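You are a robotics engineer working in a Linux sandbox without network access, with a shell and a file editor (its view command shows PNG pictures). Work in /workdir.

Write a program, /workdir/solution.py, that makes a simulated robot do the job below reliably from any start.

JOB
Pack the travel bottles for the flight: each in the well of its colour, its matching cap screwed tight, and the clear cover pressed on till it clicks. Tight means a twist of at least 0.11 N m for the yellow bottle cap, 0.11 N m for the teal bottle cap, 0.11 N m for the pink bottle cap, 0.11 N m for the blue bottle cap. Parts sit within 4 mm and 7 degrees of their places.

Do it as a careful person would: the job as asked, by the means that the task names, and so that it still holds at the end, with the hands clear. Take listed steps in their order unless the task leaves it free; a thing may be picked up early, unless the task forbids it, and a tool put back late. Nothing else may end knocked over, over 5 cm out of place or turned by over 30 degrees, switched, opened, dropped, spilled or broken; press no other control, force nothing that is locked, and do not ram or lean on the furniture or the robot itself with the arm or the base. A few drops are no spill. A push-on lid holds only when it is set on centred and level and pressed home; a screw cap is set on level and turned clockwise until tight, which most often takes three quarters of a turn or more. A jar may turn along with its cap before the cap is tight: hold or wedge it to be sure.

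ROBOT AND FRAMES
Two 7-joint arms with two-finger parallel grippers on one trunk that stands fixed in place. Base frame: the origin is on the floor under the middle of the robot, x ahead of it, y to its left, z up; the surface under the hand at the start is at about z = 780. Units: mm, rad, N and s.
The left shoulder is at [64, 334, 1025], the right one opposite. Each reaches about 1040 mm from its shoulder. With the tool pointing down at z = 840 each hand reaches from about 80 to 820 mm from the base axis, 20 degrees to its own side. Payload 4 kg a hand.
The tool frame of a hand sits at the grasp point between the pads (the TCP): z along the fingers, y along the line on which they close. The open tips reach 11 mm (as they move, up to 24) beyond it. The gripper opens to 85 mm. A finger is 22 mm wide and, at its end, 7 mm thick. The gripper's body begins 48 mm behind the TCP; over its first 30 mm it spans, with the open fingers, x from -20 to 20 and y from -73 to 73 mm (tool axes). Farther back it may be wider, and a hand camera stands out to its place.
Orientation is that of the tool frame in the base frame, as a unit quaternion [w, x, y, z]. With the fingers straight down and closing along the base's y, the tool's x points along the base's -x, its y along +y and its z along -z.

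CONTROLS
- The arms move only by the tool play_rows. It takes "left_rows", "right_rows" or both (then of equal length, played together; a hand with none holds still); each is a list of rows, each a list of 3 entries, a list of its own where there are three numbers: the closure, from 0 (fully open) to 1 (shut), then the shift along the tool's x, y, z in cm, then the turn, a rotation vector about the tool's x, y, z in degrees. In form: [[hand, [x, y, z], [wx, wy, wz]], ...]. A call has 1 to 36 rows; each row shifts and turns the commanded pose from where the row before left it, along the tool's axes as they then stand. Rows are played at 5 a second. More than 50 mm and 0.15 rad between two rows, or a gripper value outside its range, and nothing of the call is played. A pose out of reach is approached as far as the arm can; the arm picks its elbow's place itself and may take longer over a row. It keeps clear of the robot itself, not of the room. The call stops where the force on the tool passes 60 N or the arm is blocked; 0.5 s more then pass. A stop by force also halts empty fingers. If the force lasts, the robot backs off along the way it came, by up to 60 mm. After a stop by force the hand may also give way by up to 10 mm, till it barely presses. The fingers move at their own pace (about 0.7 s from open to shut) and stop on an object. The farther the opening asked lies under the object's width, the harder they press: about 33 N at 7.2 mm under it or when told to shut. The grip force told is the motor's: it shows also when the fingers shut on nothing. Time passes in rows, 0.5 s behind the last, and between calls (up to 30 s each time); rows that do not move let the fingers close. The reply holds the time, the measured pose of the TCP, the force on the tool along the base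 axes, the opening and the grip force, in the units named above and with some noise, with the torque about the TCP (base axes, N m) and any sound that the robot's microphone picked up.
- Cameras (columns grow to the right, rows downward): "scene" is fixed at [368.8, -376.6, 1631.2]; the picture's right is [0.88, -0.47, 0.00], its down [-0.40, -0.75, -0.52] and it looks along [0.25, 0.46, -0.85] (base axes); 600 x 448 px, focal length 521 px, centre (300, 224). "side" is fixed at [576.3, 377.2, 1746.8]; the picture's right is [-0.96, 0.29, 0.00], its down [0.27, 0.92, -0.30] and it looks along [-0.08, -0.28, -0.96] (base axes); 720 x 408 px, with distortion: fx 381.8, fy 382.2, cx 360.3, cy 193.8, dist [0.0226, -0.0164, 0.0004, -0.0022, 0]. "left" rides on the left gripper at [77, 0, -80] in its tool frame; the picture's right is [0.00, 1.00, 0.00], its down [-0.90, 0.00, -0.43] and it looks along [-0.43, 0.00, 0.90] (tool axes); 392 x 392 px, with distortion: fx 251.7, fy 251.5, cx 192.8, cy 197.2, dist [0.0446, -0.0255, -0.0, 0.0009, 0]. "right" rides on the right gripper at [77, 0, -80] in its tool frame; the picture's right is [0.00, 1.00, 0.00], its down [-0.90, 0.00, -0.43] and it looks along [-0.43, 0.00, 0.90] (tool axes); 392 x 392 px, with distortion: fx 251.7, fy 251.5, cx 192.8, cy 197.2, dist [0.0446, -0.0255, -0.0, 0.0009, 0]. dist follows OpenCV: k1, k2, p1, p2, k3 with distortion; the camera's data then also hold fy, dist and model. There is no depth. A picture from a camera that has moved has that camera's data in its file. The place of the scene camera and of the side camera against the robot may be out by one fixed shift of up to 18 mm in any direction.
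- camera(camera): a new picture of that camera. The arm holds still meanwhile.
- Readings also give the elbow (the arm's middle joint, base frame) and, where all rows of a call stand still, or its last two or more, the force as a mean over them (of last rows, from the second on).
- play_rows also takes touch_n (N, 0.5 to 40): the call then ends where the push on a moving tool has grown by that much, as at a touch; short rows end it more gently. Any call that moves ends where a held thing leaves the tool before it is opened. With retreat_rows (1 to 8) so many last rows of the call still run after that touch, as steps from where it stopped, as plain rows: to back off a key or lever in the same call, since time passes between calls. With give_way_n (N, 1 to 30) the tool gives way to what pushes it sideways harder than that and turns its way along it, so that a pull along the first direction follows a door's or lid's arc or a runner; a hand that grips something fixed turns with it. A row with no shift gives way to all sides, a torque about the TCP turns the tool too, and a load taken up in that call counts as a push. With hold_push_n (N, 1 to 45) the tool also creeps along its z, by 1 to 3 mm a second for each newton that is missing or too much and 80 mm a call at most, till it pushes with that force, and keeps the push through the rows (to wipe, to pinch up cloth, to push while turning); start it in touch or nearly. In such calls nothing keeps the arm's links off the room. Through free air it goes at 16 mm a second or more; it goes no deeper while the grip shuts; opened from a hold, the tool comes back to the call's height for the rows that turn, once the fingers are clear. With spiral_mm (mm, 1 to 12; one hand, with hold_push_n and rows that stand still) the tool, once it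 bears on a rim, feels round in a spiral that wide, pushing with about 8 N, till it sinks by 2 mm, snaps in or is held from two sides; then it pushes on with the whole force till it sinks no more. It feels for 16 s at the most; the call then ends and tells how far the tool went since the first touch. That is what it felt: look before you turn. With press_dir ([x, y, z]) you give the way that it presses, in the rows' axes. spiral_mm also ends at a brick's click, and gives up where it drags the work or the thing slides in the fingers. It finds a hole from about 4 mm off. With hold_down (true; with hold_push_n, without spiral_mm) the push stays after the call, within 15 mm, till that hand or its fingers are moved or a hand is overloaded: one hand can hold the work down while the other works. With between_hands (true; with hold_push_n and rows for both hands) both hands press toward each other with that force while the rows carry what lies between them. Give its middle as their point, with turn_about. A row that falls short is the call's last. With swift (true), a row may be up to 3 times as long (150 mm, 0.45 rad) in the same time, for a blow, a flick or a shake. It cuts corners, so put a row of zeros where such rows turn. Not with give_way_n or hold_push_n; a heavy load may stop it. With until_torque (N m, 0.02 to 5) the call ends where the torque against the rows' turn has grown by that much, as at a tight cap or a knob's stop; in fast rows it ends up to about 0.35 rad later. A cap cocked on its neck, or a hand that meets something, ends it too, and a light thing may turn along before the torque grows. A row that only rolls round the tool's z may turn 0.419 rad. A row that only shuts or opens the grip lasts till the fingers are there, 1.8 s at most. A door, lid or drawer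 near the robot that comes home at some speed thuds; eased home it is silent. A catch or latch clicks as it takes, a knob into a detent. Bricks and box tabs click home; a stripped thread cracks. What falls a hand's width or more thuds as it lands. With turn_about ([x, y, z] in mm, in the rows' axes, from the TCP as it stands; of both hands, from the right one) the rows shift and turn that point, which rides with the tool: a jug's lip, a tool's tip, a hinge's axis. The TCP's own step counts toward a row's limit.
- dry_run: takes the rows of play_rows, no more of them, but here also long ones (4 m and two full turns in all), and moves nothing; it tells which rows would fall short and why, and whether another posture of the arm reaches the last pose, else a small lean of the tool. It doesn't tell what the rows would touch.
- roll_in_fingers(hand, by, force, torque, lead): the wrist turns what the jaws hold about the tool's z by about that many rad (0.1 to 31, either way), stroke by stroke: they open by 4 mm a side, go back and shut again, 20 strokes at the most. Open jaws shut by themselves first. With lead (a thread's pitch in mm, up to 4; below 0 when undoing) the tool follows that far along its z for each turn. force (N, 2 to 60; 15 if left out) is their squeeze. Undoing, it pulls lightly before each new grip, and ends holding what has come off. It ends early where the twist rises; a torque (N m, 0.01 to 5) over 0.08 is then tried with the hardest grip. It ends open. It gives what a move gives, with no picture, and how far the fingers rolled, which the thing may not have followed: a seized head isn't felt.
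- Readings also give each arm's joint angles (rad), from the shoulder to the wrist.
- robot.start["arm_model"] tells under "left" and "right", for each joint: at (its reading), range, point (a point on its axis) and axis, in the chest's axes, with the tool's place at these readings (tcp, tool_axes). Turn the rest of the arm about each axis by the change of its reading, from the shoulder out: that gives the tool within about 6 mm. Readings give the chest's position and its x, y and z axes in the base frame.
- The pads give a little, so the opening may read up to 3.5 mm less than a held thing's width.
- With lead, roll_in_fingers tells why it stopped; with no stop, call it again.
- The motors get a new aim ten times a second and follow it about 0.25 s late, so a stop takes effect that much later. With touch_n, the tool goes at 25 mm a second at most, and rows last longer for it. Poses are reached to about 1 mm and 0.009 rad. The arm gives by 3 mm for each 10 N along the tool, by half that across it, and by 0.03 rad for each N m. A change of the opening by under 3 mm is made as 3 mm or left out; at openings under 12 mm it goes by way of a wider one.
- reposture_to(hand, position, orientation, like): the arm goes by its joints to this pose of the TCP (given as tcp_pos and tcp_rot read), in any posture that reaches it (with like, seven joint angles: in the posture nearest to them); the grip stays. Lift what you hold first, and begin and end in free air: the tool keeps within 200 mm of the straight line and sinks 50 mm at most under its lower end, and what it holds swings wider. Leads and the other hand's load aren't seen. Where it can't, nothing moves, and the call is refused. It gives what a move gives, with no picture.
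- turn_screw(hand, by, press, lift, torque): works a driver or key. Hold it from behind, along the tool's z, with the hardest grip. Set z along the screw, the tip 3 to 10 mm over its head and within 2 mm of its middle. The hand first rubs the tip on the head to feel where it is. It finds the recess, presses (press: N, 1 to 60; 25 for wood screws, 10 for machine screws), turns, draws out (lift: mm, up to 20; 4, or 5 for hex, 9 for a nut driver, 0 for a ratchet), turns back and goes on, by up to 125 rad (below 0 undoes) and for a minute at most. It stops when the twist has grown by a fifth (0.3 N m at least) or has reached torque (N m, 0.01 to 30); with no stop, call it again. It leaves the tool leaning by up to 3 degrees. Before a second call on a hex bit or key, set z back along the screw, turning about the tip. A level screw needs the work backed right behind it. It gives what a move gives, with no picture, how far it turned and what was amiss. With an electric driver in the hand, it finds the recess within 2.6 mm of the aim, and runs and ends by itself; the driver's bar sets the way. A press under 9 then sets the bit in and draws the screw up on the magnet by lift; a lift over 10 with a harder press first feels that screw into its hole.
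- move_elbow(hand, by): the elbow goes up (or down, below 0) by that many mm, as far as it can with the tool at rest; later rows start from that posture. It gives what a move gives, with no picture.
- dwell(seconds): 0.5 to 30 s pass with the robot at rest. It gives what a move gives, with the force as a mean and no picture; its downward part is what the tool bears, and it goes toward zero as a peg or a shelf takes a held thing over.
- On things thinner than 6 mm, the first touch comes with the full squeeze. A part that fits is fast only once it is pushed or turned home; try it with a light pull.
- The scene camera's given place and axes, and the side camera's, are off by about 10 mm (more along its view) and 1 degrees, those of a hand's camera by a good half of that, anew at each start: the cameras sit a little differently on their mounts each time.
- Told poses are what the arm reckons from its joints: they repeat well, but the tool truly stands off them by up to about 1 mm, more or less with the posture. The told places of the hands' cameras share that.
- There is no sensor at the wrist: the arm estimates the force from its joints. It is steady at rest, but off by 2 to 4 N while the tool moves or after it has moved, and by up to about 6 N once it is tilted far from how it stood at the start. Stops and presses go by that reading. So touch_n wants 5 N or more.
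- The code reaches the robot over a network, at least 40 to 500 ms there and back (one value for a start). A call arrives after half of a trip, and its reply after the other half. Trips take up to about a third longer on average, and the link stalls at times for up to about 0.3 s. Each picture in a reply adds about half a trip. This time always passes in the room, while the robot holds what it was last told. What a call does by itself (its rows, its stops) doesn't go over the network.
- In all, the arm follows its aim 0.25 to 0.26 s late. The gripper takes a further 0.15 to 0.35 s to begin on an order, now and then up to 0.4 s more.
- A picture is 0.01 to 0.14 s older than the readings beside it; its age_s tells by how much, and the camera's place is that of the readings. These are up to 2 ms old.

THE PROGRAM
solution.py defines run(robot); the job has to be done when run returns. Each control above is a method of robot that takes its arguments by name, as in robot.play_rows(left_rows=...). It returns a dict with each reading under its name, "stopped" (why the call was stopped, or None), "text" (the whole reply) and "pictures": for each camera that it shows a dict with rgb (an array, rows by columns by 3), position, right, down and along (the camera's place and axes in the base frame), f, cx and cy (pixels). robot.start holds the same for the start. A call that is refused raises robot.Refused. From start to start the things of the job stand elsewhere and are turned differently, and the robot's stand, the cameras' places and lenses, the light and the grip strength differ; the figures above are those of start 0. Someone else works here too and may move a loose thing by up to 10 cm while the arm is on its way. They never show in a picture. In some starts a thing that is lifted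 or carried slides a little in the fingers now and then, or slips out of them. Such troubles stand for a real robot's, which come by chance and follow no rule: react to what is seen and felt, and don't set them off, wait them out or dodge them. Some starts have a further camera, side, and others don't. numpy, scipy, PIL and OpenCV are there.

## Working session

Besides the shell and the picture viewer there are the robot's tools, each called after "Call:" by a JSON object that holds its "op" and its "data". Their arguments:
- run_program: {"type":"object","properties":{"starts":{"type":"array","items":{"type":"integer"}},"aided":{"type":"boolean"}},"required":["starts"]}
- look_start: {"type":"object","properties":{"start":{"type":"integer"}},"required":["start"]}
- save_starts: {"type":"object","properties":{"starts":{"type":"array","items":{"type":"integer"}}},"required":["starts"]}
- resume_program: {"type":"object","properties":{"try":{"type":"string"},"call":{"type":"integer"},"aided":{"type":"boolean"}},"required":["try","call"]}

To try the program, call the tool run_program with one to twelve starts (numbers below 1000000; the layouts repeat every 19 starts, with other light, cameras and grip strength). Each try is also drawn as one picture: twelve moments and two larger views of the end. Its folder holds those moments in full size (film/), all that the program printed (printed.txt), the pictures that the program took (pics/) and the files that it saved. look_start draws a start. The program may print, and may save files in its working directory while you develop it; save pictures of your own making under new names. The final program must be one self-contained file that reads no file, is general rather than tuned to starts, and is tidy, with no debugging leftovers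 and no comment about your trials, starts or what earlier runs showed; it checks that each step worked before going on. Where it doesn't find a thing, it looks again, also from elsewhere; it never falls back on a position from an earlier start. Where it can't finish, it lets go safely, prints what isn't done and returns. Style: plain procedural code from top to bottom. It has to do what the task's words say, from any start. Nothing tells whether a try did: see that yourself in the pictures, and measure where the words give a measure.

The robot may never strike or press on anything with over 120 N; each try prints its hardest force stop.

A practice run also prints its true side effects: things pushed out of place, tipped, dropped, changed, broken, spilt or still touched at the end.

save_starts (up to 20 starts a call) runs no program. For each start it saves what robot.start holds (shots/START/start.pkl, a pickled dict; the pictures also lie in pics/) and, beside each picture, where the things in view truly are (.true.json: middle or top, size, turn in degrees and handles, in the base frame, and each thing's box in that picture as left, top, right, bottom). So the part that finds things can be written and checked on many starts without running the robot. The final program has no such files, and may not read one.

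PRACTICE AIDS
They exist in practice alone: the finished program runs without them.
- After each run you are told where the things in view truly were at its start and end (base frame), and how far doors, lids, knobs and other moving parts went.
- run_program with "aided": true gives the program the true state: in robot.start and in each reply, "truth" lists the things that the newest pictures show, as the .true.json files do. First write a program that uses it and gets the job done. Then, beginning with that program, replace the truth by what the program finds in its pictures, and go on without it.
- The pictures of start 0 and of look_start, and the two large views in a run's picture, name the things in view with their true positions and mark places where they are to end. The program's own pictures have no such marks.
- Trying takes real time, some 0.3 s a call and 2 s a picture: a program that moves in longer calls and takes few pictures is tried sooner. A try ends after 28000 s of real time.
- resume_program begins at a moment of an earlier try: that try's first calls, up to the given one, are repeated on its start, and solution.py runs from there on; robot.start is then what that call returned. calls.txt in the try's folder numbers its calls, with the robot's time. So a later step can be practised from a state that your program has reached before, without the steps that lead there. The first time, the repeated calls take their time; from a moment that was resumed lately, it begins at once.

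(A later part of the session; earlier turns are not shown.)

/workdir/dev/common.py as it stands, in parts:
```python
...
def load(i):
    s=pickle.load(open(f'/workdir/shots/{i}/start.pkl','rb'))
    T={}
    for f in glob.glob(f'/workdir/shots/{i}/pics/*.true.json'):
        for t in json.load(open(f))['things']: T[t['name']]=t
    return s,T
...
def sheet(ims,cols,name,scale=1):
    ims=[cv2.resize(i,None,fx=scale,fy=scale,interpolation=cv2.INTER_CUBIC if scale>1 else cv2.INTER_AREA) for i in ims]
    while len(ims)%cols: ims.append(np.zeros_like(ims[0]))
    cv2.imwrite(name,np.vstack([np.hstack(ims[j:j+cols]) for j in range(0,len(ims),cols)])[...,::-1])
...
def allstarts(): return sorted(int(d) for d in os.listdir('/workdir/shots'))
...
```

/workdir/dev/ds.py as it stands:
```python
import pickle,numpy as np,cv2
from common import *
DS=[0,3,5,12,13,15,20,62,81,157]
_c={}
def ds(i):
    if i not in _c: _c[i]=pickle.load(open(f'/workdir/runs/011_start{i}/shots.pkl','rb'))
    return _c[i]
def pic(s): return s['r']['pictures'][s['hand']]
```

View /workdir/dev/a.png

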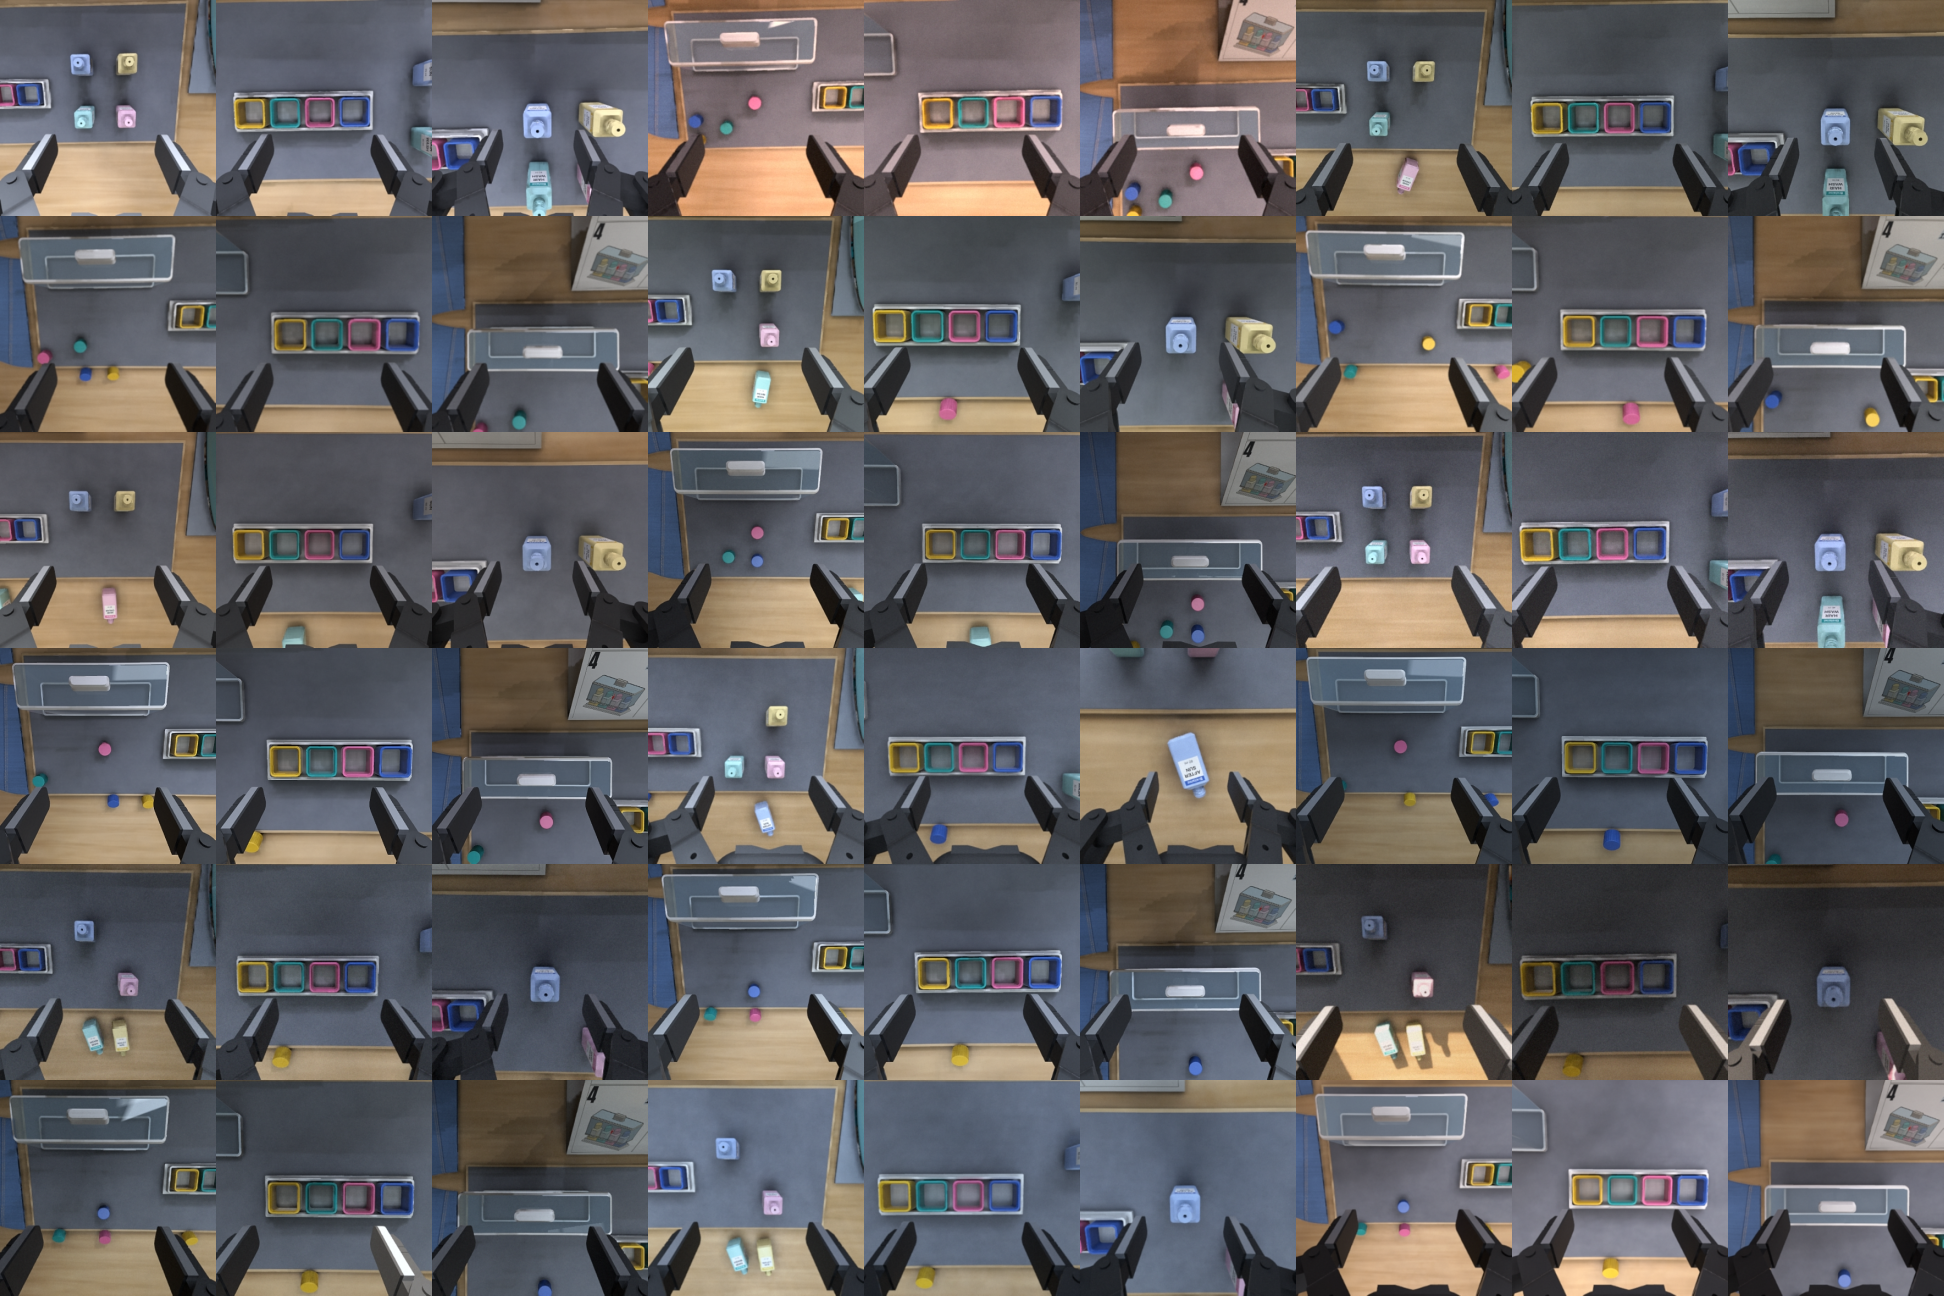

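```bash
cd /workdir/dev && python -c "
from ds import *
from scipy.spatial.transform import Rotation as Rot
np.set_printoptions(precision=3,suppress=True,linewidth=200)
for i in [0,3,5,12,13,15,20,22,24,26]:
  try: s,T=load(i)
  except Exception as e: print(i,e); continue
  for h in('left','right'):
    p=s['pictures'][h]; R=Rot.from_quat(np.roll(s[h+'_tcp_rot'],-1)).as_matrix()
    print(i,h[0],(R.T@(p['position']-np.array(s[h+'_tcp_pos']))).round(1),R.T@p['along'],R.T@p['right'],p['f'],p['cx'],p['cy'],p['rgb'].shape)
print(allstarts())
"
```

```text
0 l [ 77.    0.1 -80.5] [-0.431  0.     0.902] [0.001 1.    0.   ] 251.7 192.8 197.2 (392, 392, 3)
0 r [ 75.8   0.5 -79. ] [-0.431 -0.001  0.902] [-0.     1.     0.001] 251.7 192.8 197.2 (392, 392, 3)
3 l [ 77.1   0.3 -80.1] [-0.431 -0.001  0.902] [-0.     1.     0.001] 251.7 192.8 197.2 (392, 392, 3)
3 r [ 76.7  -0.9 -78.9] [-0.431 -0.001  0.902] [-0.     1.     0.001] 251.7 192.8 197.2 (392, 392, 3)
5 l [ 76.8  -0.1 -80.2] [-0.43  -0.001  0.903] [0.001 1.    0.001] 251.7 192.8 197.2 (392, 392, 3)
5 r [ 77.8   0.8 -79. ] [-0.43   0.     0.903] [0.002 1.    0.   ] 251.7 192.8 197.2 (392, 392, 3)
12 l [ 77.    0.1 -80.3] [-0.431 -0.     0.902] [-0.  1.  0.] 251.7 192.8 197.2 (392, 392, 3)
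12 r [ 76.8  -1.1 -79.4] [-0.429 -0.002  0.903] [-0.     1.     0.002] 251.7 192.8 197.2 (392, 392, 3)
13 l [ 77.   -0.1 -80.2] [-0.43   0.001  0.903] [ 0.     1.    -0.001] 251.7 192.8 197.2 (392, 392, 3)
13 r [ 75.7  -0.1 -79.3] [-0.43   0.001  0.903] [ 0.001  1.    -0.001] 251.7 192.8 197.2 (392, 392, 3)
15 l [ 77.    0.  -80.5] [-0.43  -0.002  0.903] [-0.     1.     0.002] 251.7 192.8 197.2 (392, 392, 3)
15 r [ 77.2   1.2 -79. ] [-0.43  -0.001  0.903] [-0.     1.     0.001] 251.7 192.8 197.2 (392, 392, 3)
20 l [ 79.2  -0.1 -79.3] [-0.43   0.001  0.903] [ 0.     1.    -0.001] 251.7 192.8 197.2 (392, 392, 3)
20 r [ 76.3   0.5 -79.2] [-0.429  0.001  0.903] [ 0.001  1.    -0.001] 251.7 192.8 197.2 (392, 392, 3)
22 l [ 76.8  -0.2 -80.2] [-0.429 -0.001  0.903] [-0.     1.     0.001] 251.7 192.8 197.2 (392, 392, 3)
22 r [ 77.2   0.7 -79.5] [-0.429  0.001  0.903] [-0.     1.    -0.001] 251.7 192.8 197.2 (392, 392, 3)
24 l [ 76.8  -0.4 -80.4] [-0.431  0.001  0.903] [-0.     1.    -0.001] 251.7 192.8 197.2 (392, 392, 3)
24 r [ 77.3   1.  -79.3] [-0.43   0.     0.903] [ 0.  1. -0.] 251.7 192.8 197.2 (392, 392, 3)
26 l [ 77.3   0.3 -80.1] [-0.43  -0.001  0.903] [0.001 1.    0.001] 251.7 192.8 197.2 (392, 392, 3)
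26 r [ 76.2  -0.5 -78.8] [-0.431 -0.002  0.902] [0.001 1.    0.002] 251.7 192.8 197.2 (392, 392, 3)
[0, 1, 2, 3, 4, 5, 6, 7, 8, 9, 10, 11, 12, 13, 14, 15, 16, 17, 18, 20, 22, 24, 26, 31, 32, 37, 39, 41, 43, 45, 50, 51, 56, 62, 81, 100, 119, 138, 157]
```

```bash
cd /workdir/dev && python -c "
from ds import *
for f in ('003_start8','006_start8','007_start8','002_start0'):
  S=pickle.load(open(f'../runs/{f}/shots.pkl','rb')); print(f,[(k,s['tag'],s['hand'][0]) for k,s in enumerate(S)])
S=pickle.load(open('../runs/003_start8/shots.pkl','rb'))+pickle.load(open('../runs/006_start8/shots.pkl','rb'))
sheet([pic(s)['rgb'] for s in S][:15],5,'a.png',1)
"
```

```text
003_start8 [(0, 'pre', 'r'), (1, 'tell', 'r'), (2, 'tell', 'r'), (3, 'tell', 'r'), (4, 'tell', 'r'), (5, 'tell', 'r'), (6, 'pre', 'l'), (7, 'tell', 'l'), (8, 'tell', 'l'), (9, 'tell', 'l'), (10, 'tell', 'r'), (11, 'tell', 'r'), (12, 'tell', 'r'), (13, 'tell', 'r')]
006_start8 [(0, 'pre', 'l'), (1, 'held', 'l'), (2, 'x', 'r'), (3, 'held', 'l'), (4, 'x', 'r'), (5, 'held', 'l'), (6, 'x', 'r'), (7, 'held', 'l'), (8, 'x', 'r'), (9, 'held', 'l'), (10, 'x', 'r')]
007_start8 [(0, 'held', 'l'), (1, 'x', 'r')]
002_start0 [(0, 'caddy', 'r'), (1, 'caddy', 'r'), (2, 'caddy', 'r'), (3, 'caddy', 'r'), (4, 'bottle', 'r'), (5, 'bottle', 'r'), (6, 'bottle', 'r'), (7, 'card', 'r'), (8, 'cap', 'l'), (9, 'cap', 'l'), (10, 'cover', 'l'), (11, 'cover', 'l'), (12, 'cover', 'l'), (13, 'cover', 'l')]
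```

View /workdir/dev/a.png

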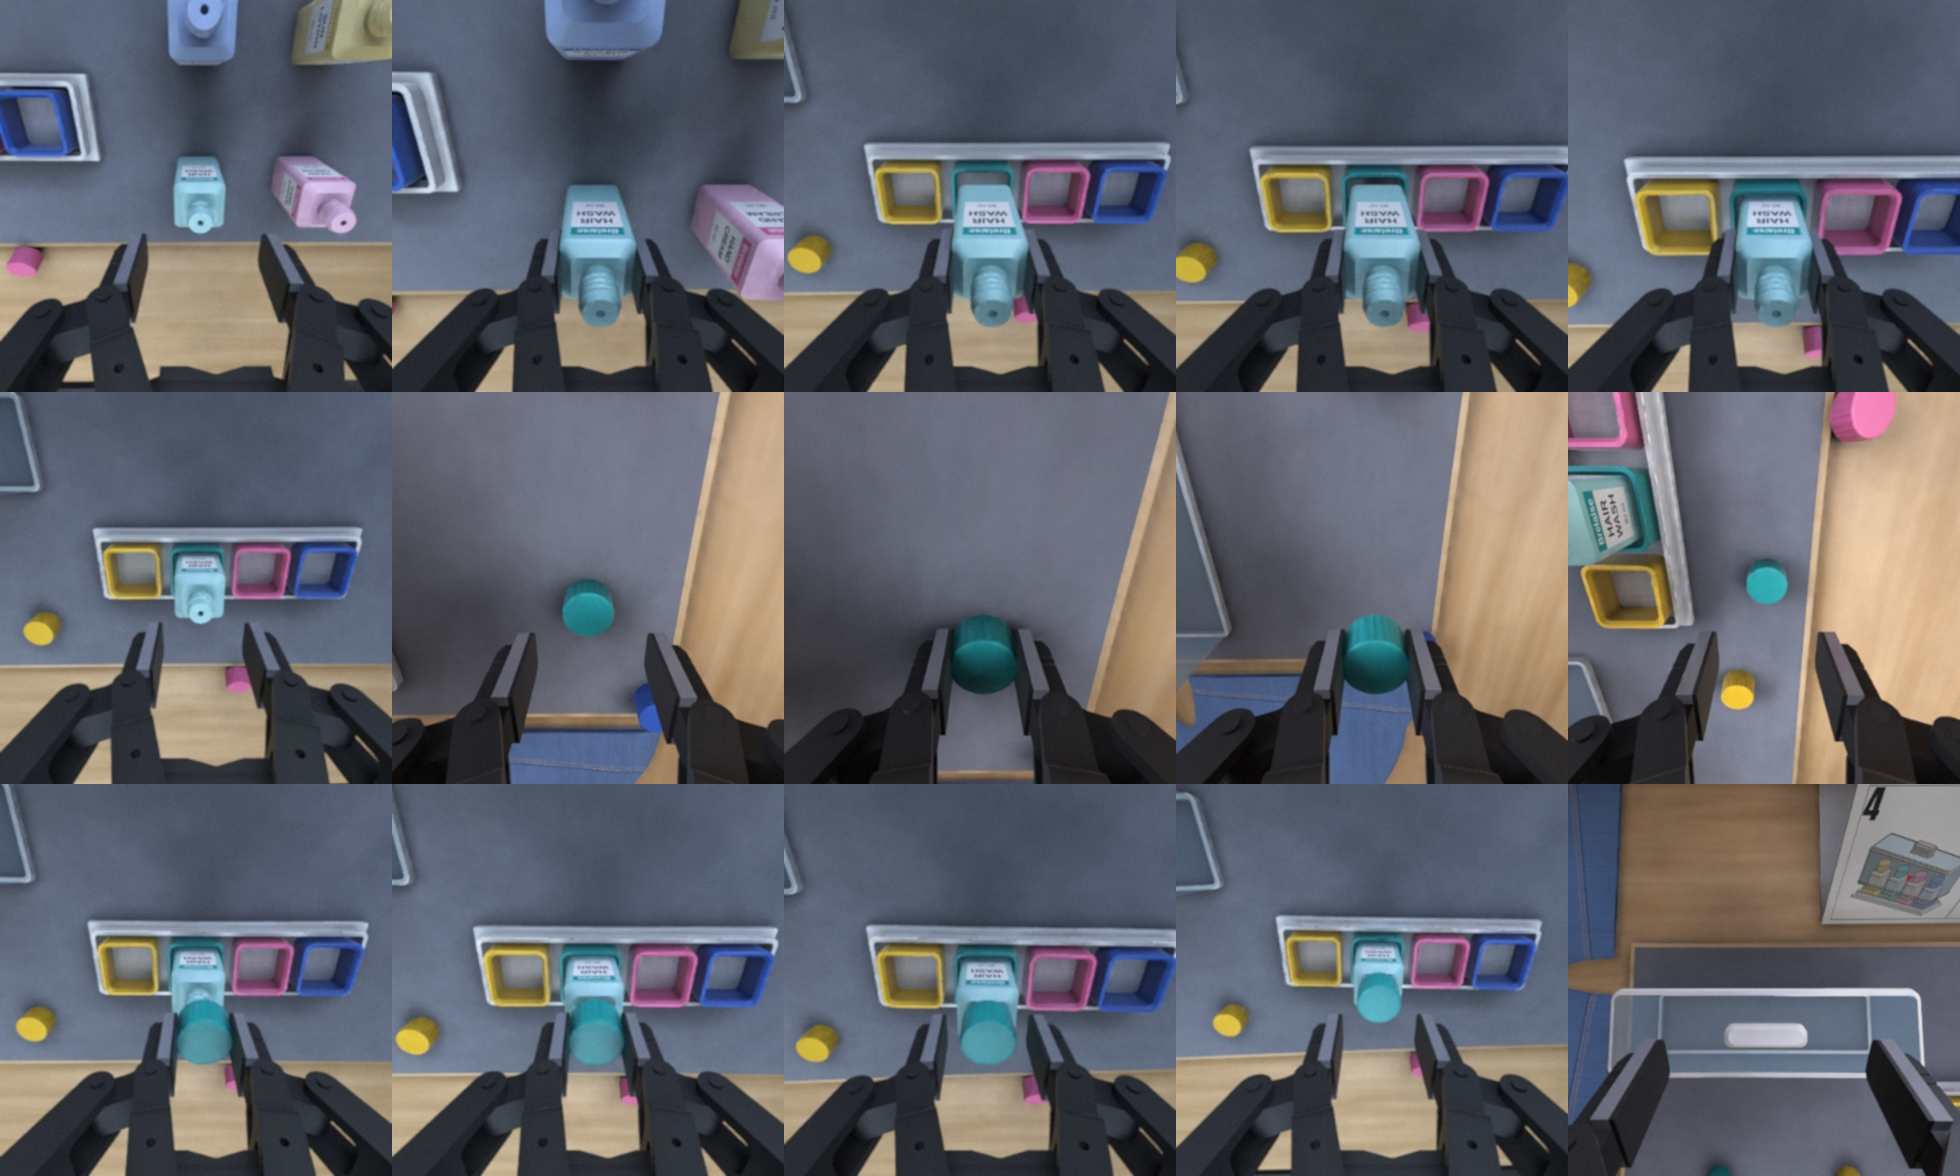

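```bash
cd /workdir/dev && cat > v0.py <<'E'
import numpy as np, cv2
from scipy.spatial.transform import Rotation as Rot
COLOURS=('yellow','teal','pink','blue')
OPP=np.array([[1,-1,0],[1,1,-2]],np.float32)/np.sqrt([[2],[6]]).astype(np.float32)
def rigid(shift=(0,0,0),turn=(0,0,0)):
    T=np.eye(4); T[:3,:3]=cv2.Rodrigues(np.radians(np.array(turn,float)))[0]; T[:3,3]=shift; return T
def apply(T,P): return P@T[:3,:3].T+T[:3,3]
def told(p):
    T=np.eye(4); T[:3,:3]=Rot.from_matrix(np.array([p['right'],p['down'],p['along']]).T).as_matrix(); T[:3,3]=p['position']; return T
def pixels(p,q):
    x=q[...,:2]/np.maximum(q[...,2:],5); r2=np.minimum((x*x).sum(-1,keepdims=True),1.5); k1,k2,p1,p2=p['dist'][:4]
    x=x*(1+k1*r2+k2*r2*r2+2*(x@[p2,p1])[...,None])+r2*[p2,p1]
    return x*[p['f'],p['fy']]+[p['cx'],p['cy']]
def ring(lx,ly,r,z,x=0,n=5):
    a=np.radians(np.add.outer([0,90,180,270],np.linspace(0,90,n))).ravel()
    c=np.repeat([[1,1],[-1,1],[-1,-1],[1,-1]],n,0)*[lx/2-r,ly/2-r]
    return np.c_[c[:,0]+r*np.cos(a)+x,c[:,1]+r*np.sin(a),np.full(4*n,z)]
def sample(img,uv):
    uv=uv.astype(np.float32); return cv2.remap(img,uv[...,0],uv[...,1],cv2.INTER_LINEAR,borderMode=cv2.BORDER_REPLICATE)
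def outline(p,T,V,gap=3):
    q=apply(T,V); uv=pixels(p,q); i=cv2.convexHull((q[:,:2]/np.maximum(q[:,2:],5)).astype(np.float32),returnPoints=False).ravel(); j=np.roll(i,-1)
    d=uv[j]-uv[i]; l=np.hypot(*d.T)+1e-9; end=np.cumsum(l); s=np.arange(gap/2,end[-1],gap); k=np.searchsorted(end,s)
    f=((end[k]-s)/l[k])[:,None]
    return V[i[k]]*f+V[j[k]]*(1-f),(d[:,::-1]*[1,-1]/l[:,None])[k]
def draw(im,p,T,parts,s=3,col=(255,0,0)):
    for V in parts:
        P,n=outline(p,T,V,3); uv=pixels(p,apply(T,P))
        for u in uv:
            if np.abs(u).max()<2000: cv2.circle(im,tuple(((u+.5)*s-.5).round().astype(int).tolist()),0 if s<4 else 1,col,-1)
    return im
def big(p,s=3): return cv2.resize(p['rgb'],None,fx=s,fy=s,interpolation=cv2.INTER_CUBIC)
def grey(rgb):
    L=np.log(cv2.resize(rgb,(49,49),interpolation=cv2.INTER_AREA).reshape(-1,3)+6.); c=L@OPP.T; m=np.array([0,-.1])
    for s in (.2,.15,.1,.1,.06,.06,.04,.04):
        w=np.exp(-.5*((c-m)**2).sum(1)/s**2)*(L.mean(1)>3.7)+1e-9; m=w@c/w.sum()
    return m,np.exp(w@L.mean(1)/w.sum())
E
cat > e1.py <<'E'
from ds import *; from v0 import *
np.set_printoptions(precision=2,suppress=True,linewidth=220)
for i in DS:
    d=ds(i)
    for h in ('left','right'):
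        g=[grey(pic(s)['rgb']) for s in d['shots'] if s['hand']==h]
        m=np.array([x[0] for x in g]); l=np.array([x[1] for x in g])
        print(i,h[0],np.median(m,0),m.min(0),m.max(0),l.min().round(),l.max().round())
d=ds(5); p=pic(d['shots'][6]); q=pic(d['shots'][10])
cv2.imwrite('a.png',np.vstack([big(p,5)[150*5:250*5,:300*5],big(q,5)[130*5:230*5,:300*5]])[...,::-1])
E
python e1.py
```

```text
0 l [0.08 0.03] [0.08 0.02] [0.09 0.03] 100.0 132.0
0 r [-0.03 -0.11] [-0.03 -0.12] [-0.02 -0.1 ] 92.0 119.0
3 l [-0.02 -0.08] [-0.02 -0.09] [0.13 0.29] 85.0 125.0
3 r [-0.04 -0.08] [-0.04 -0.08] [-0.04 -0.07] 79.0 98.0
5 l [-0.02 -0.1 ] [-0.02 -0.11] [-0.01 -0.09] 87.0 118.0
5 r [-0.01 -0.08] [-0.01 -0.09] [ 0.   -0.08] 90.0 109.0
12 l [-0.01 -0.06] [-0.01 -0.06] [-0.01 -0.04] 95.0 118.0
12 r [-0.04 -0.07] [-0.04 -0.08] [-0.03 -0.06] 81.0 106.0
13 l [-0.03 -0.09] [-0.03 -0.1 ] [-0.03 -0.09] 80.0 105.0
13 r [-0.01 -0.06] [-0.01 -0.06] [-0.   -0.05] 87.0 103.0
15 l [-0.04 -0.12] [-0.04 -0.12] [-0.04 -0.1 ] 78.0 100.0
15 r [-0.02 -0.09] [-0.02 -0.1 ] [-0.01 -0.09] 87.0 111.0
20 l [-0.07 -0.16] [-0.08 -0.16] [-0.07 -0.15] 69.0 94.0
20 r [-0.05 -0.12] [-0.05 -0.13] [-0.04 -0.12] 88.0 117.0
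62 l [-0.06 -0.14] [-0.06 -0.14] [-0.05 -0.12] 84.0 103.0
62 r [-0.05 -0.13] [-0.06 -0.14] [-0.05 -0.13] 72.0 98.0
81 l [-0.05 -0.11] [-0.06 -0.12] [-0.05 -0.11] 77.0 98.0
81 r [-0.01 -0.05] [-0.01 -0.05] [-0.   -0.04] 58.0 79.0
157 l [ 0.   -0.07] [ 0.   -0.07] [ 0.01 -0.06] 94.0 124.0
157 r [-0.07 -0.16] [-0.08 -0.17] [-0.07 -0.16] 105.0 127.0
```

View /workdir/dev/a.png

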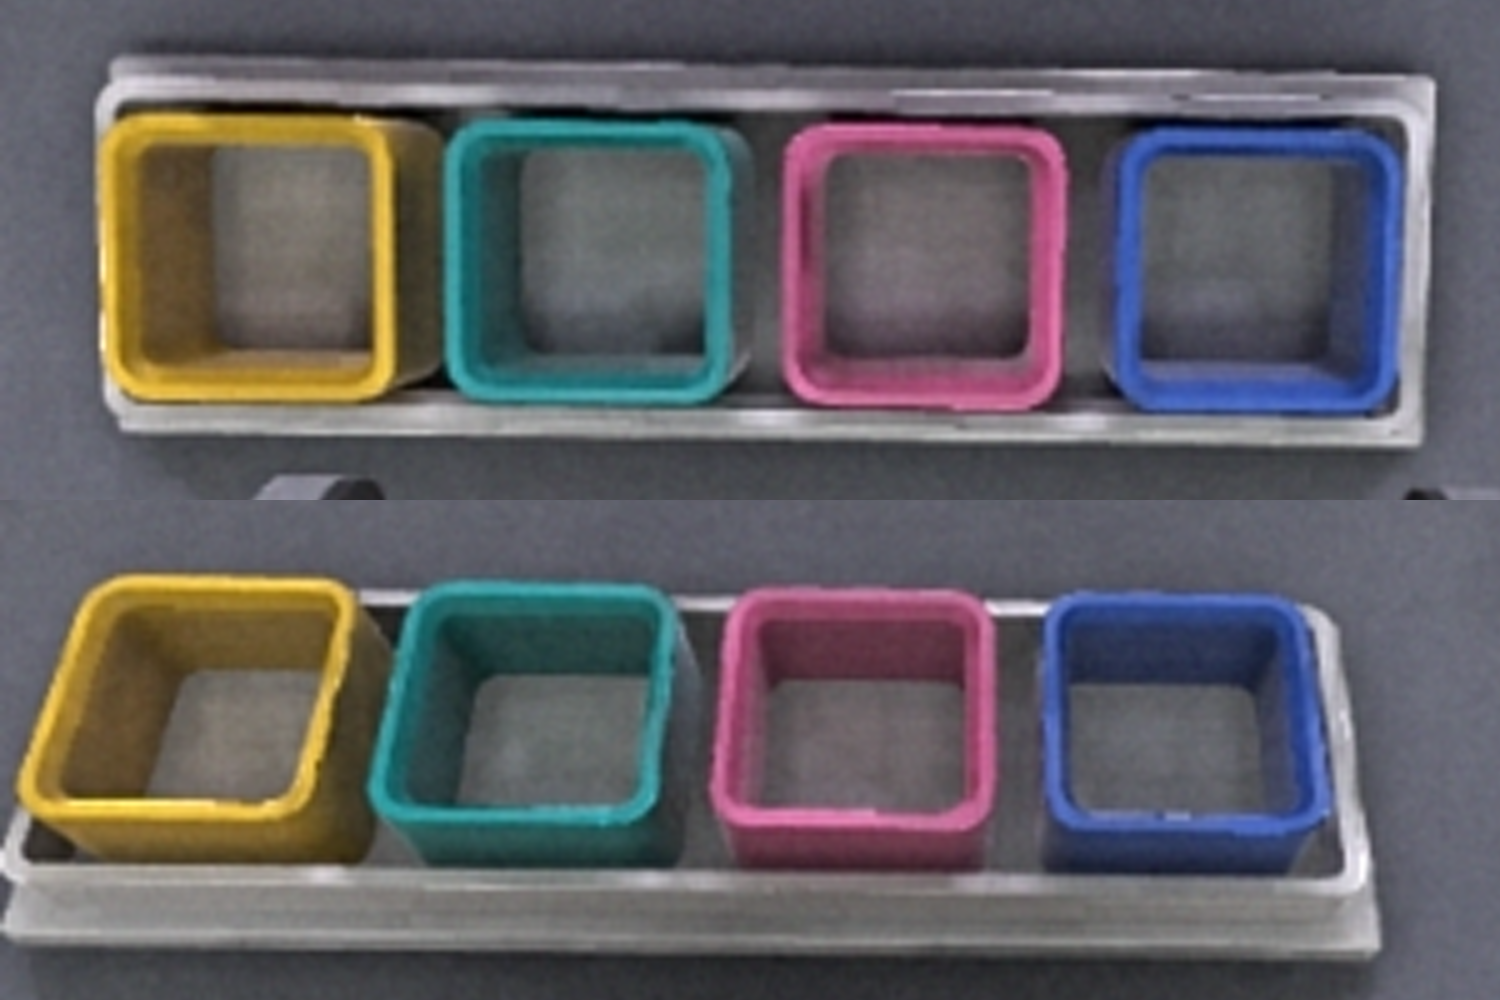

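```bash
cd /workdir/dev && cat >> v0.py <<'E'
HUE={'yellow':80,'teal':200,'pink':-12,'blue':-115}
def make_view(p,neutral):
    rgb=p['rgb'].astype(np.float32)*np.exp(-(neutral-[-.02,-.09])@OPP).astype(np.float32)
    c=rgb@OPP.T
    maps={k:c@np.array([np.cos(np.radians(a)),np.sin(np.radians(a))],np.float32) for k,a in HUE.items()}
    maps['white']=rgb.min(2)
    return dict(p,maps=maps,told=told(p),bal=rgb)
def edges(v,T,parts,reach):
    out=[]; s=np.arange(-2*reach-1,2*reach+1.1,.5)
    for k,(V,name,sign) in enumerate(parts):
        P,n=outline(v,T,V); uv=pixels(v,apply(T,P))
        ok=((uv>3)&(uv<388)).all(1)
        if 'hide' in v: ok&=sample(v['hide'],uv[None])[0]<.5
        P,n,uv=P[ok],n[ok],uv[ok]
        if len(P)<3: continue
        prof=sample(v['maps'][name],uv[:,None]+s[:,None]*n[:,None])
        g=np.maximum(sign*(prof[:,:-4]-prof[:,4:]),0); t=s[2:-2]
        best=(g*np.exp(-.5*(t/reach)**2)).argmax(1)
        w=g**3*(np.abs(t-t[best,None])<1.6)+1e-9
        off=(w@t)/w.sum(1); peak=g[np.arange(len(g)),best]
        out.append(np.c_[P,n,((uv*n).sum(1)+off),np.minimum(peak/(np.percentile(peak,75)+1e-6),1)**2,np.full(len(P),k)])
    return np.vstack(out) if out else np.zeros((0,8))
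def fit(views,place,parts,sigma,reaches=(6,4,3,2,1.5,1.5),x=None):
    sigma=np.array(sigma,float); x=np.zeros(len(sigma)) if x is None else np.array(x,float)
    for reach in reaches:
        E=[edges(v,T,parts,reach) for v,T in zip(views,place(x))]
        def miss(x): return np.concatenate([(pixels(v,apply(T,e[:,:3]))*e[:,3:5]).sum(1)-e[:,5] for v,T,e in zip(views,place(x),E)])
        r=miss(x); J=np.array([(miss(x+d)-r)/.01 for d in .01*np.eye(len(x))]).T; w0=np.concatenate([e[:,6] for e in E]); dx=0*x
        for _ in range(5):
            w=w0/(1+((r+J@dx)/(.35*reach))**2)*.3
            dx=-np.linalg.solve(J.T*w@J+np.diag(sigma**-2),J.T*w@r+x/sigma**2)
        x=x+dx
    return x,np.c_[np.vstack(E),r+J@dx,np.concatenate([np.full(len(e),k) for k,e in enumerate(E)])]
E
cat > e2.py <<'E'
from ds import *; from v0 import *
from scipy.optimize import least_squares
np.set_printoptions(precision=2,suppress=True,linewidth=220)
WX=dict(zip(COLOURS,(-81,-27,27,81)))
parts=[(ring(47,47,7,32,WX[c]),c,1) for c in COLOURS]+[(ring(40,40,4,31,WX[c]),c,-1) for c in COLOURS]
def coarse(v,T):
    d=np.stack(np.meshgrid(np.arange(-40,41,1.),np.arange(-40,41,1.)),-1).reshape(-1,2); s=0
    for c in COLOURS:
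        P,_=outline(v,T,ring(43.5,43.5,5,32,WX[c]),5); s=s+sample(v['maps'][c],pixels(v,apply(T,P))+d[:,None]).mean(1)
    return d[s.argmax()]
CAL={}
for i in DS:
    d=ds(i); t=d['truth']['bottle caddy']; C=rigid(t['centre'][:2]+[789],[0,0,t['yaw']])
    for h in ('left','right'):
        S=[pic(s) for s in d['shots'] if s['hand']==h and s['tag']=='caddy']
        g=grey(S[0]['rgb'])[0]; V=[make_view(p,g) for p in S]
        place=lambda x:[np.linalg.inv(v['told']@rigid(x[:3],x[3:6]))@C@rigid(x[6:9],[0,0,x[9]]) for v in V]
        x=np.zeros(10); mid=np.array([0,0,32.])
        for it in range(3):
            tg=[pixels(v,apply(T,mid))+coarse(v,T) for v,T in zip(V,place(x))]
            x=least_squares(lambda x:np.r_[np.ravel([pixels(v,apply(T,mid))-u for v,T,u in zip(V,place(x),tg)]),x/[8,8,8,.5,.5,.5,9,9,3,1]],x).x
        x,E=fit(V,place,parts,[10,10,10,1,1,1,20,20,20,5],x=x)
        w=E[:,6]>.5
        print(i,h[0],x,'rms',np.round(np.median(abs(E[w,8]))*1.48,2),'out/in',np.median(E[w&(E[:,7]<4),8]).round(2),np.median(E[w&(E[:,7]>=4),8]).round(2))
        CAL[i,h]=x
pickle.dump(CAL,open('cal.pkl','wb'))
E
time python e2.py
```

```text
0 l [-0.66  2.46  5.44  0.23 -0.15  0.55 -0.06  0.18 -0.19 -0.25] rms 1.06 out/in 0.03 1.1
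0 r [-1.63  0.02  0.98 -0.39  0.35 -0.53  0.17  1.76 -2.87  0.55] rms 0.96 out/in 0.06 1.03
3 l [ 0.2  -3.59 11.35  0.73 -1.02  0.15 -0.11 -0.71  0.53  0.27] rms 1.0 out/in 0.14 1.02
3 r [-1.97 -3.24  6.87  0.34 -0.18 -0.33  1.76 -0.17 -1.75  0.28] rms 0.96 out/in 0.17 1.09
5 l [10.99 -1.8  11.02 -0.12 -0.03 -0.2   0.09 -0.81  1.23 -0.03] rms 1.01 out/in 0.32 1.04
5 r [ 4.78  2.58 11.41  0.36  0.42 -1.15 -0.46 -0.81 -1.58  0.5 ] rms 1.05 out/in 0.13 1.09
12 l [ 5.03 -1.55 11.63  0.13  0.6  -0.15  0.98  0.04 -0.88  0.04] rms 0.95 out/in 0.08 1.13
12 r [ 3.77  4.71 12.42 -0.29  0.52 -0.68  0.79 -0.53 -1.48  0.59] rms 0.85 out/in 0.13 1.13
13 l [-4.18  4.19  2.81  0.24 -0.19  0.38 -0.05 -0.59 -1.33 -0.42] rms 0.9 out/in 0.08 1.15
13 r [-0.17  2.33  0.78  0.14  0.49 -0.45  0.67  0.04 -1.    0.63] rms 1.04 out/in 0.1 1.13
15 l [ 5.59 -1.81  8.83 -0.4  -0.56  0.16  0.85 -0.18 -0.08 -0.21] rms 0.89 out/in 0.26 1.2
15 r [ 4.41  3.63 14.45 -0.15  0.19  0.21 -0.58 -0.53 -1.65  0.24] rms 0.92 out/in 0.09 1.04
20 l [ 5.49 10.45 10.8   0.33 -0.24 -0.62 -0.18 -0.69 -0.02  0.31] rms 0.9 out/in 0.11 1.1
20 r [-6.61  4.96 -2.72 -0.58  0.07 -0.21 -0.61 -0.25 -2.03  0.36] rms 0.97 out/in 0.04 1.2
62 l [ 2.39  6.   10.26 -0.34 -0.29  0.65  0.03 -1.04  1.49 -0.38] rms 0.93 out/in 0.16 1.03
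62 r [-6.32  2.76  3.98 -0.04 -0.1  -0.45  2.35 -1.33 -0.31  0.03] rms 0.88 out/in 0.05 1.12
81 l [ 7.95 -1.75 15.05  0.65 -0.55 -0.95 -0.31 -0.41  0.26  0.58] rms 0.99 out/in 0.25 1.01
81 r [-1.01  1.37 24.92  0.08  0.3  -0.39  0.06 -0.44 -1.8   0.93] rms 0.96 out/in 0.04 0.95
157 l [-2.97  5.79  1.22 -0.45  0.13 -0.26 -0.47 -0.45  0.46  0.49] rms 1.02 out/in 0.09 1.11
157 r [-0.47 -3.02 10.3   0.14  0.48 -0.41  1.47  0.26 -1.75  0.36] rms 1.08 out/in 0.06 1.3
real	0m7.610s
user	0m8.060s
sys	0m0.397s
```

```bash
cd /workdir/dev && cat > e3.py <<'E'
from ds import *; from v0 import *
np.set_printoptions(precision=2,suppress=True,linewidth=220)
CAL=pickle.load(open('cal.pkl','rb'))
WX=dict(zip(COLOURS,(-81,-27,27,81)))
# average profile across the wall (mm from well centre, in the rim plane) against view slope
bins=np.arange(-.9,.91,.1); u=np.arange(10,34,.1); acc=np.zeros((len(bins),len(u))); cnt=np.zeros(len(bins))
u2=np.arange(-14,10,.1); acc2=np.zeros((len(bins),len(u))); cnt2=np.zeros(len(bins)); acc3=acc2.copy(); cnt3=cnt2.copy()
for (i,h),x in CAL.items():
    d=ds(i); t=d['truth']['bottle caddy']; C=rigid(t['centre'][:2]+[789],[0,0,t['yaw']])@rigid(x[6:9],[0,0,x[9]])
    S=[pic(s) for s in d['shots'] if s['hand']==h and s['tag']=='caddy']; g=grey(S[0]['rgb'])[0]
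    for p in [S[k] for k in (0,2,3,4)]:
        v=make_view(p,g); T=np.linalg.inv(v['told']@rigid(x[:3],x[3:6]))@C; eye=np.linalg.inv(T)[:3,3]
        for n in np.array([[1,0,0],[-1,0,0],[0,1,0],[0,-1,0.]]):
            tt=np.cross(n,[0,0,1])
            for c in COLOURS:
                o=np.array([WX[c],0,32]); e=eye-o-22*n; k=int(round((e@n/e[2]+.9)/.1))
                P=o+u[None,:,None]*n+np.linspace(-10,10,9)[:,None,None]*tt; uv=pixels(v,apply(T,P))
                if 0<=k<len(bins) and uv.min()>0 and uv.max()<391:
                    pr=sample(v['maps'][c],uv).mean(0); acc[k]+=pr/pr.max(); cnt[k]+=1
            o=n*[122,35,0]; e=eye-o; k=int(round((e@n/e[2]+.9)/.1))
            P=o+u2[None,:,None]*n+np.linspace(-20,20,9)[:,None,None]*tt; uv=pixels(v,apply(T,P))
            if 0<=k<len(bins) and uv.min()>0 and uv.max()<391:
                pr=sample(v['maps']['white'],uv).mean(0)
                if n[1]: acc2[k]+=pr/pr.max(); cnt2[k]+=1
                else: acc3[k]+=pr/pr.max(); cnt3[k]+=1
from scipy.signal import find_peaks
for A,N,U in((acc,cnt,u),(acc2,cnt2,u2),(acc3,cnt3,u2)):
  for k,b in enumerate(bins):
    if N[k]<4: continue
    g=np.gradient(A[k]/N[k],.1)
    print(round(b,1),int(N[k]),'up',[(round(U[j],1).item(),round(g[j],2).item()) for j in find_peaks(g,.04,prominence=.02)[0]],'down',[(round(U[j],1).item(),round(g[j],2).item()) for j in find_peaks(-g,.04,prominence=.02)[0]])
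E
python e3.py
```

```text
-0.8 12 up [(17.2, 0.15)] down [(23.6, -0.31)]
-0.7 92 up [(16.7, 0.11)] down [(23.0, -0.31)]
-0.6 30 up [(18.1, 0.13)] down [(24.2, -0.31)]
-0.5 59 up [(18.2, 0.15)] down [(23.9, -0.34)]
-0.4 78 up [(18.0, 0.15)] down [(23.4, -0.31), (31.4, -0.04)]
-0.3 55 up [(18.8, 0.18)] down [(24.2, -0.31), (31.8, -0.1)]
-0.2 170 up [(17.9, 0.18)] down [(23.0, -0.35), (31.3, -0.05)]
-0.1 292 up [(18.2, 0.23)] down [(23.4, -0.34), (31.3, -0.04)]
-0.0 149 up [(19.0, 0.28)] down [(23.7, -0.35), (31.2, -0.09)]
0.1 72 up [(18.4, 0.27)] down [(22.4, -0.29), (30.5, -0.19)]
0.2 70 up [(19.3, 0.3)] down [(23.0, -0.29), (31.2, -0.18)]
0.3 50 up [(18.7, 0.32)] down [(22.3, -0.29), (30.6, -0.17)]
0.4 58 up [(19.5, 0.28)] down [(23.1, -0.21), (30.4, -0.16)]
0.5 71 up [(20.2, 0.32)] down [(23.4, -0.2), (30.7, -0.14)]
0.6 10 up [(19.7, 0.36)] down [(22.9, -0.3), (30.7, -0.24)]
-0.7 13 up [(5.4, 0.16)] down [(-10.9, -0.11)]
-0.6 7 up [(4.5, 0.19)] down [(-11.1, -0.1), (8.2, -0.14)]
-0.4 6 up [(-2.0, 0.26)] down [(1.5, -0.36)]
-0.3 4 up [(-7.8, 0.14), (-4.6, 0.23)] down [(0.5, -0.35)]
-0.2 47 up [(-5.7, 0.27)] down [(-2.3, -0.09), (0.4, -0.28)]
-0.1 52 up [(-7.3, 0.3)] down [(-10.0, -0.1), (-3.7, -0.06), (0.1, -0.31)]
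-0.0 5 up [(-8.8, 0.43), (-8.5, 0.43), (-1.6, 0.08)] down [(-11.2, -0.16), (-4.5, -0.15), (0.2, -0.34)]
0.1 6 up [(-10.9, 0.39), (-3.2, 0.05)] down [(-6.1, -0.08), (-0.2, -0.34)]
0.3 13 up [(-5.2, 0.07)] down [(-13.1, -0.13), (-3.2, -0.2), (-1.4, -0.21)]
0.4 7 up [] down [(-3.2, -0.18), (-1.5, -0.22)]
-0.8 6 up [(6.7, 0.11)] down []
-0.7 19 up [(2.2, 0.17)] down [(6.0, -0.06)]
-0.6 30 up [(2.4, 0.2)] down [(4.4, -0.18)]
-0.5 41 up [(-1.0, 0.21)] down [(2.1, -0.23)]
-0.4 44 up [(-7.2, 0.07), (-4.0, 0.26)] down [(0.2, -0.27)]
-0.2 6 up [(-7.8, 0.31)] down [(-11.3, -0.08), (-4.4, -0.16), (-0.9, -0.32)]
```

```bash
cd /workdir/dev && cat > e4.py <<'E'
from ds import *; from v0 import *
from scipy.optimize import least_squares
np.set_printoptions(precision=2,suppress=True,linewidth=220)
CAL=pickle.load(open('cal.pkl','rb'))
WX=dict(zip(COLOURS,(-81,-27,27,81)))
parts=[(ring(46.5,46.5,7,32,WX[c]),c,1) for c in COLOURS]+[(ring(38.5,38.5,4,30.5,WX[c]),c,-1) for c in COLOURS]
G=[]
for (i,h),x in CAL.items():
    d=ds(i); t=d['truth']['bottle caddy']; C=rigid(t['centre'][:2]+[789],[0,0,t['yaw']])
    S=[pic(s) for s in d['shots'] if s['hand']==h and s['tag']=='caddy']
    g=grey(S[0]['rgb'])[0]; V=[make_view(p,g) for p in S]
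    place=lambda x:[np.linalg.inv(v['told']@rigid(x[:3],x[3:6]))@C@rigid(x[6:9],[0,0,x[9]]) for v in V]
    x,E=fit(V,place,parts,[10,10,10,1,1,1,20,20,20,5],x=x,reaches=(3,2,2))
    def res(z):
        o=[]; g=z[10:]
        for k,(v,T) in enumerate(zip(V,place(z))):
            e=E[E[:,9]==k]; cx=np.array([-81,-27,27,81])[e[:,7].astype(int)%4]; inn=e[:,7]>=4
            P=e[:,:3].copy(); P[:,0]=cx*(1+g[0]/54)+(P[:,0]-cx)*(1+np.where(inn,g[1]/38.5,g[2]/46.5)); P[:,1]*=1+np.where(inn,g[3]/38.5,g[4]/46.5); P[:,2]+=inn*g[5]
            v2=dict(v,f=v['f']*(1+g[6]/100),fy=v['fy']*(1+g[6]/100))
            o.append(((pixels(v2,apply(T,P)+g[7+3*k:10+3*k])*e[:,3:5]).sum(1)-e[:,5])*np.sqrt(e[:,6]))
        return np.r_[np.concatenate(o),g[7:]/.7]
    s=least_squares(res,np.r_[x,np.zeros(7+15)],loss='soft_l1',f_scale=.5)
    print(i,h[0],s.x[:10],s.x[10:17],round(np.median(abs(s.fun))*1.48,2)); G.append(s.x[10:])
G=np.array(G); print(G[:,:7].mean(0)); print(G[::2,7:].mean(0).reshape(5,3),G[::2,7:].std(0).reshape(5,3))
E
time python e4.py
```

```text
0 l [-0.51  0.99  0.59 -0.1  -0.13  0.19 -0.13  0.38 -0.66  0.09] [ 0.56 -1.08  0.31 -1.26  0.48 -0.55  2.46] 0.35
0 r [-0.53 -0.67 -5.09 -0.56  0.05 -0.26 -0.12  2.19 -3.41  0.26] [ 1.36 -0.42  0.73 -0.56  0.93 -0.75  1.87] 0.26
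3 l [-0.65 -4.8   6.14  0.51 -0.87  0.36  0.06 -0.1  -0.36  0.02] [ 1.35 -0.35  0.93 -0.26  1.01 -0.29  1.17] 0.27
3 r [-1.07 -3.23  1.68  0.29 -0.42  0.28  1.68  0.11 -2.21 -0.34] [ 1.49 -0.34  0.75 -0.39  0.88 -0.84  1.18] 0.25
5 l [10.42 -1.75  6.56 -0.11  0.05 -0.14  0.14 -0.51  0.45 -0.1 ] [ 1.48 -0.36  0.63 -0.4   0.69 -0.84  0.86] 0.21
5 r [ 5.47  1.92  4.7   0.2   0.22 -1.1  -0.61 -0.52 -1.86  0.44] [ 1.18 -0.55  0.4  -0.67  0.59 -0.85  2.53] 0.22
12 l [ 5.56 -2.8   6.71 -0.12  0.44  0.33  1.03  0.39 -2.04 -0.5 ] [ 0.87 -0.68  0.45 -0.65  0.66 -0.44  2.23] 0.29
12 r [ 3.59  4.57  6.87 -0.37  0.54 -0.07  0.69 -0.19 -1.39  0.  ] [ 1.22 -0.43  0.6  -0.36  0.81 -0.74  1.39] 0.24
13 l [-4.73  3.54 -2.49  0.09 -0.1   0.15  0.09 -0.21 -1.28 -0.16] [ 1.74 -0.18  0.89 -0.52  1.14 -0.92  0.6 ] 0.18
13 r [ 0.39  1.58 -4.67 -0.01  0.32 -0.12  0.47  0.48 -1.23  0.29] [ 1.2  -0.46  0.49 -0.92  0.73 -0.88  1.68] 0.2
15 l [ 5.38 -2.16  3.19 -0.43 -0.52  0.16  0.92  0.24 -0.36 -0.22] [ 1.47 -0.28  0.59 -0.13  0.72 -0.97  1.31] 0.23
15 r [ 4.87  3.48  9.66 -0.21  0.06  0.49 -0.73 -0.17 -1.88 -0.05] [ 1.36 -0.31  0.69 -0.26  0.89 -0.69  1.18] 0.26
20 l [ 4.14  9.53  5.68  0.22  0.02 -0.28 -0.03 -0.22 -0.19 -0.03] [ 1.46 -0.39  0.67 -0.5   0.84 -0.69  0.98] 0.2
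20 r [-6.93  4.26 -8.01 -0.75  0.13 -0.05 -0.7   0.16 -2.4   0.21] [ 1.54 -0.32  0.85 -0.43  1.24 -0.6   0.8 ] 0.23
62 l [ 2.15  5.32  5.13 -0.45 -0.25  0.72 -0.05 -0.7   1.21 -0.45] [ 1.16 -0.62  0.43 -0.59  0.54 -0.76  1.63] 0.22
62 r [-5.26  1.97 -0.85 -0.24 -0.37 -0.1   2.   -0.96 -0.74 -0.33] [ 1.46 -0.28  0.81 -0.47  1.   -0.76  0.86] 0.24
81 l [ 6.74 -3.38  9.14  0.47 -0.28 -0.02  0.39  0.42 -0.15 -0.35] [ 1.73 -0.03  0.97  0.01  1.   -0.64  0.85] 0.24
81 r [-1.02 -0.19 19.58 -0.31  0.2   0.56 -0.07 -0.07 -0.88 -0.01] [ 0.86 -0.59  0.33 -0.5   0.55 -0.56  1.8 ] 0.31
157 l [-4.18  3.95 -4.56 -0.76  0.4   0.26 -0.   -0.34  0.41 -0.06] [ 1.17 -0.62  0.64 -0.86  0.83 -0.53  1.44] 0.23
157 r [ 0.21 -2.61  6.31  0.19  0.32 -0.26  1.34  0.48 -2.86  0.23] [ 1.17 -0.49  0.55 -0.75  0.99 -0.67  1.29] 0.23
[ 1.29 -0.44  0.64 -0.52  0.83 -0.7   1.41]
[[ 0.04 -0.26  0.02]
 [-0.08 -0.01  0.11]
 [ 0.1  -0.02  0.21]
 [ 0.09  0.19 -0.2 ]
 [-0.17  0.03 -0.06]] [[0.23 0.31 0.16]
 [0.15 0.13 0.09]
 [0.11 0.09 0.39]
 [0.23 0.18 0.16]
 [0.31 0.04 0.14]]
real	0m7.554s
user	0m13.763s
sys	0m0.145s
```

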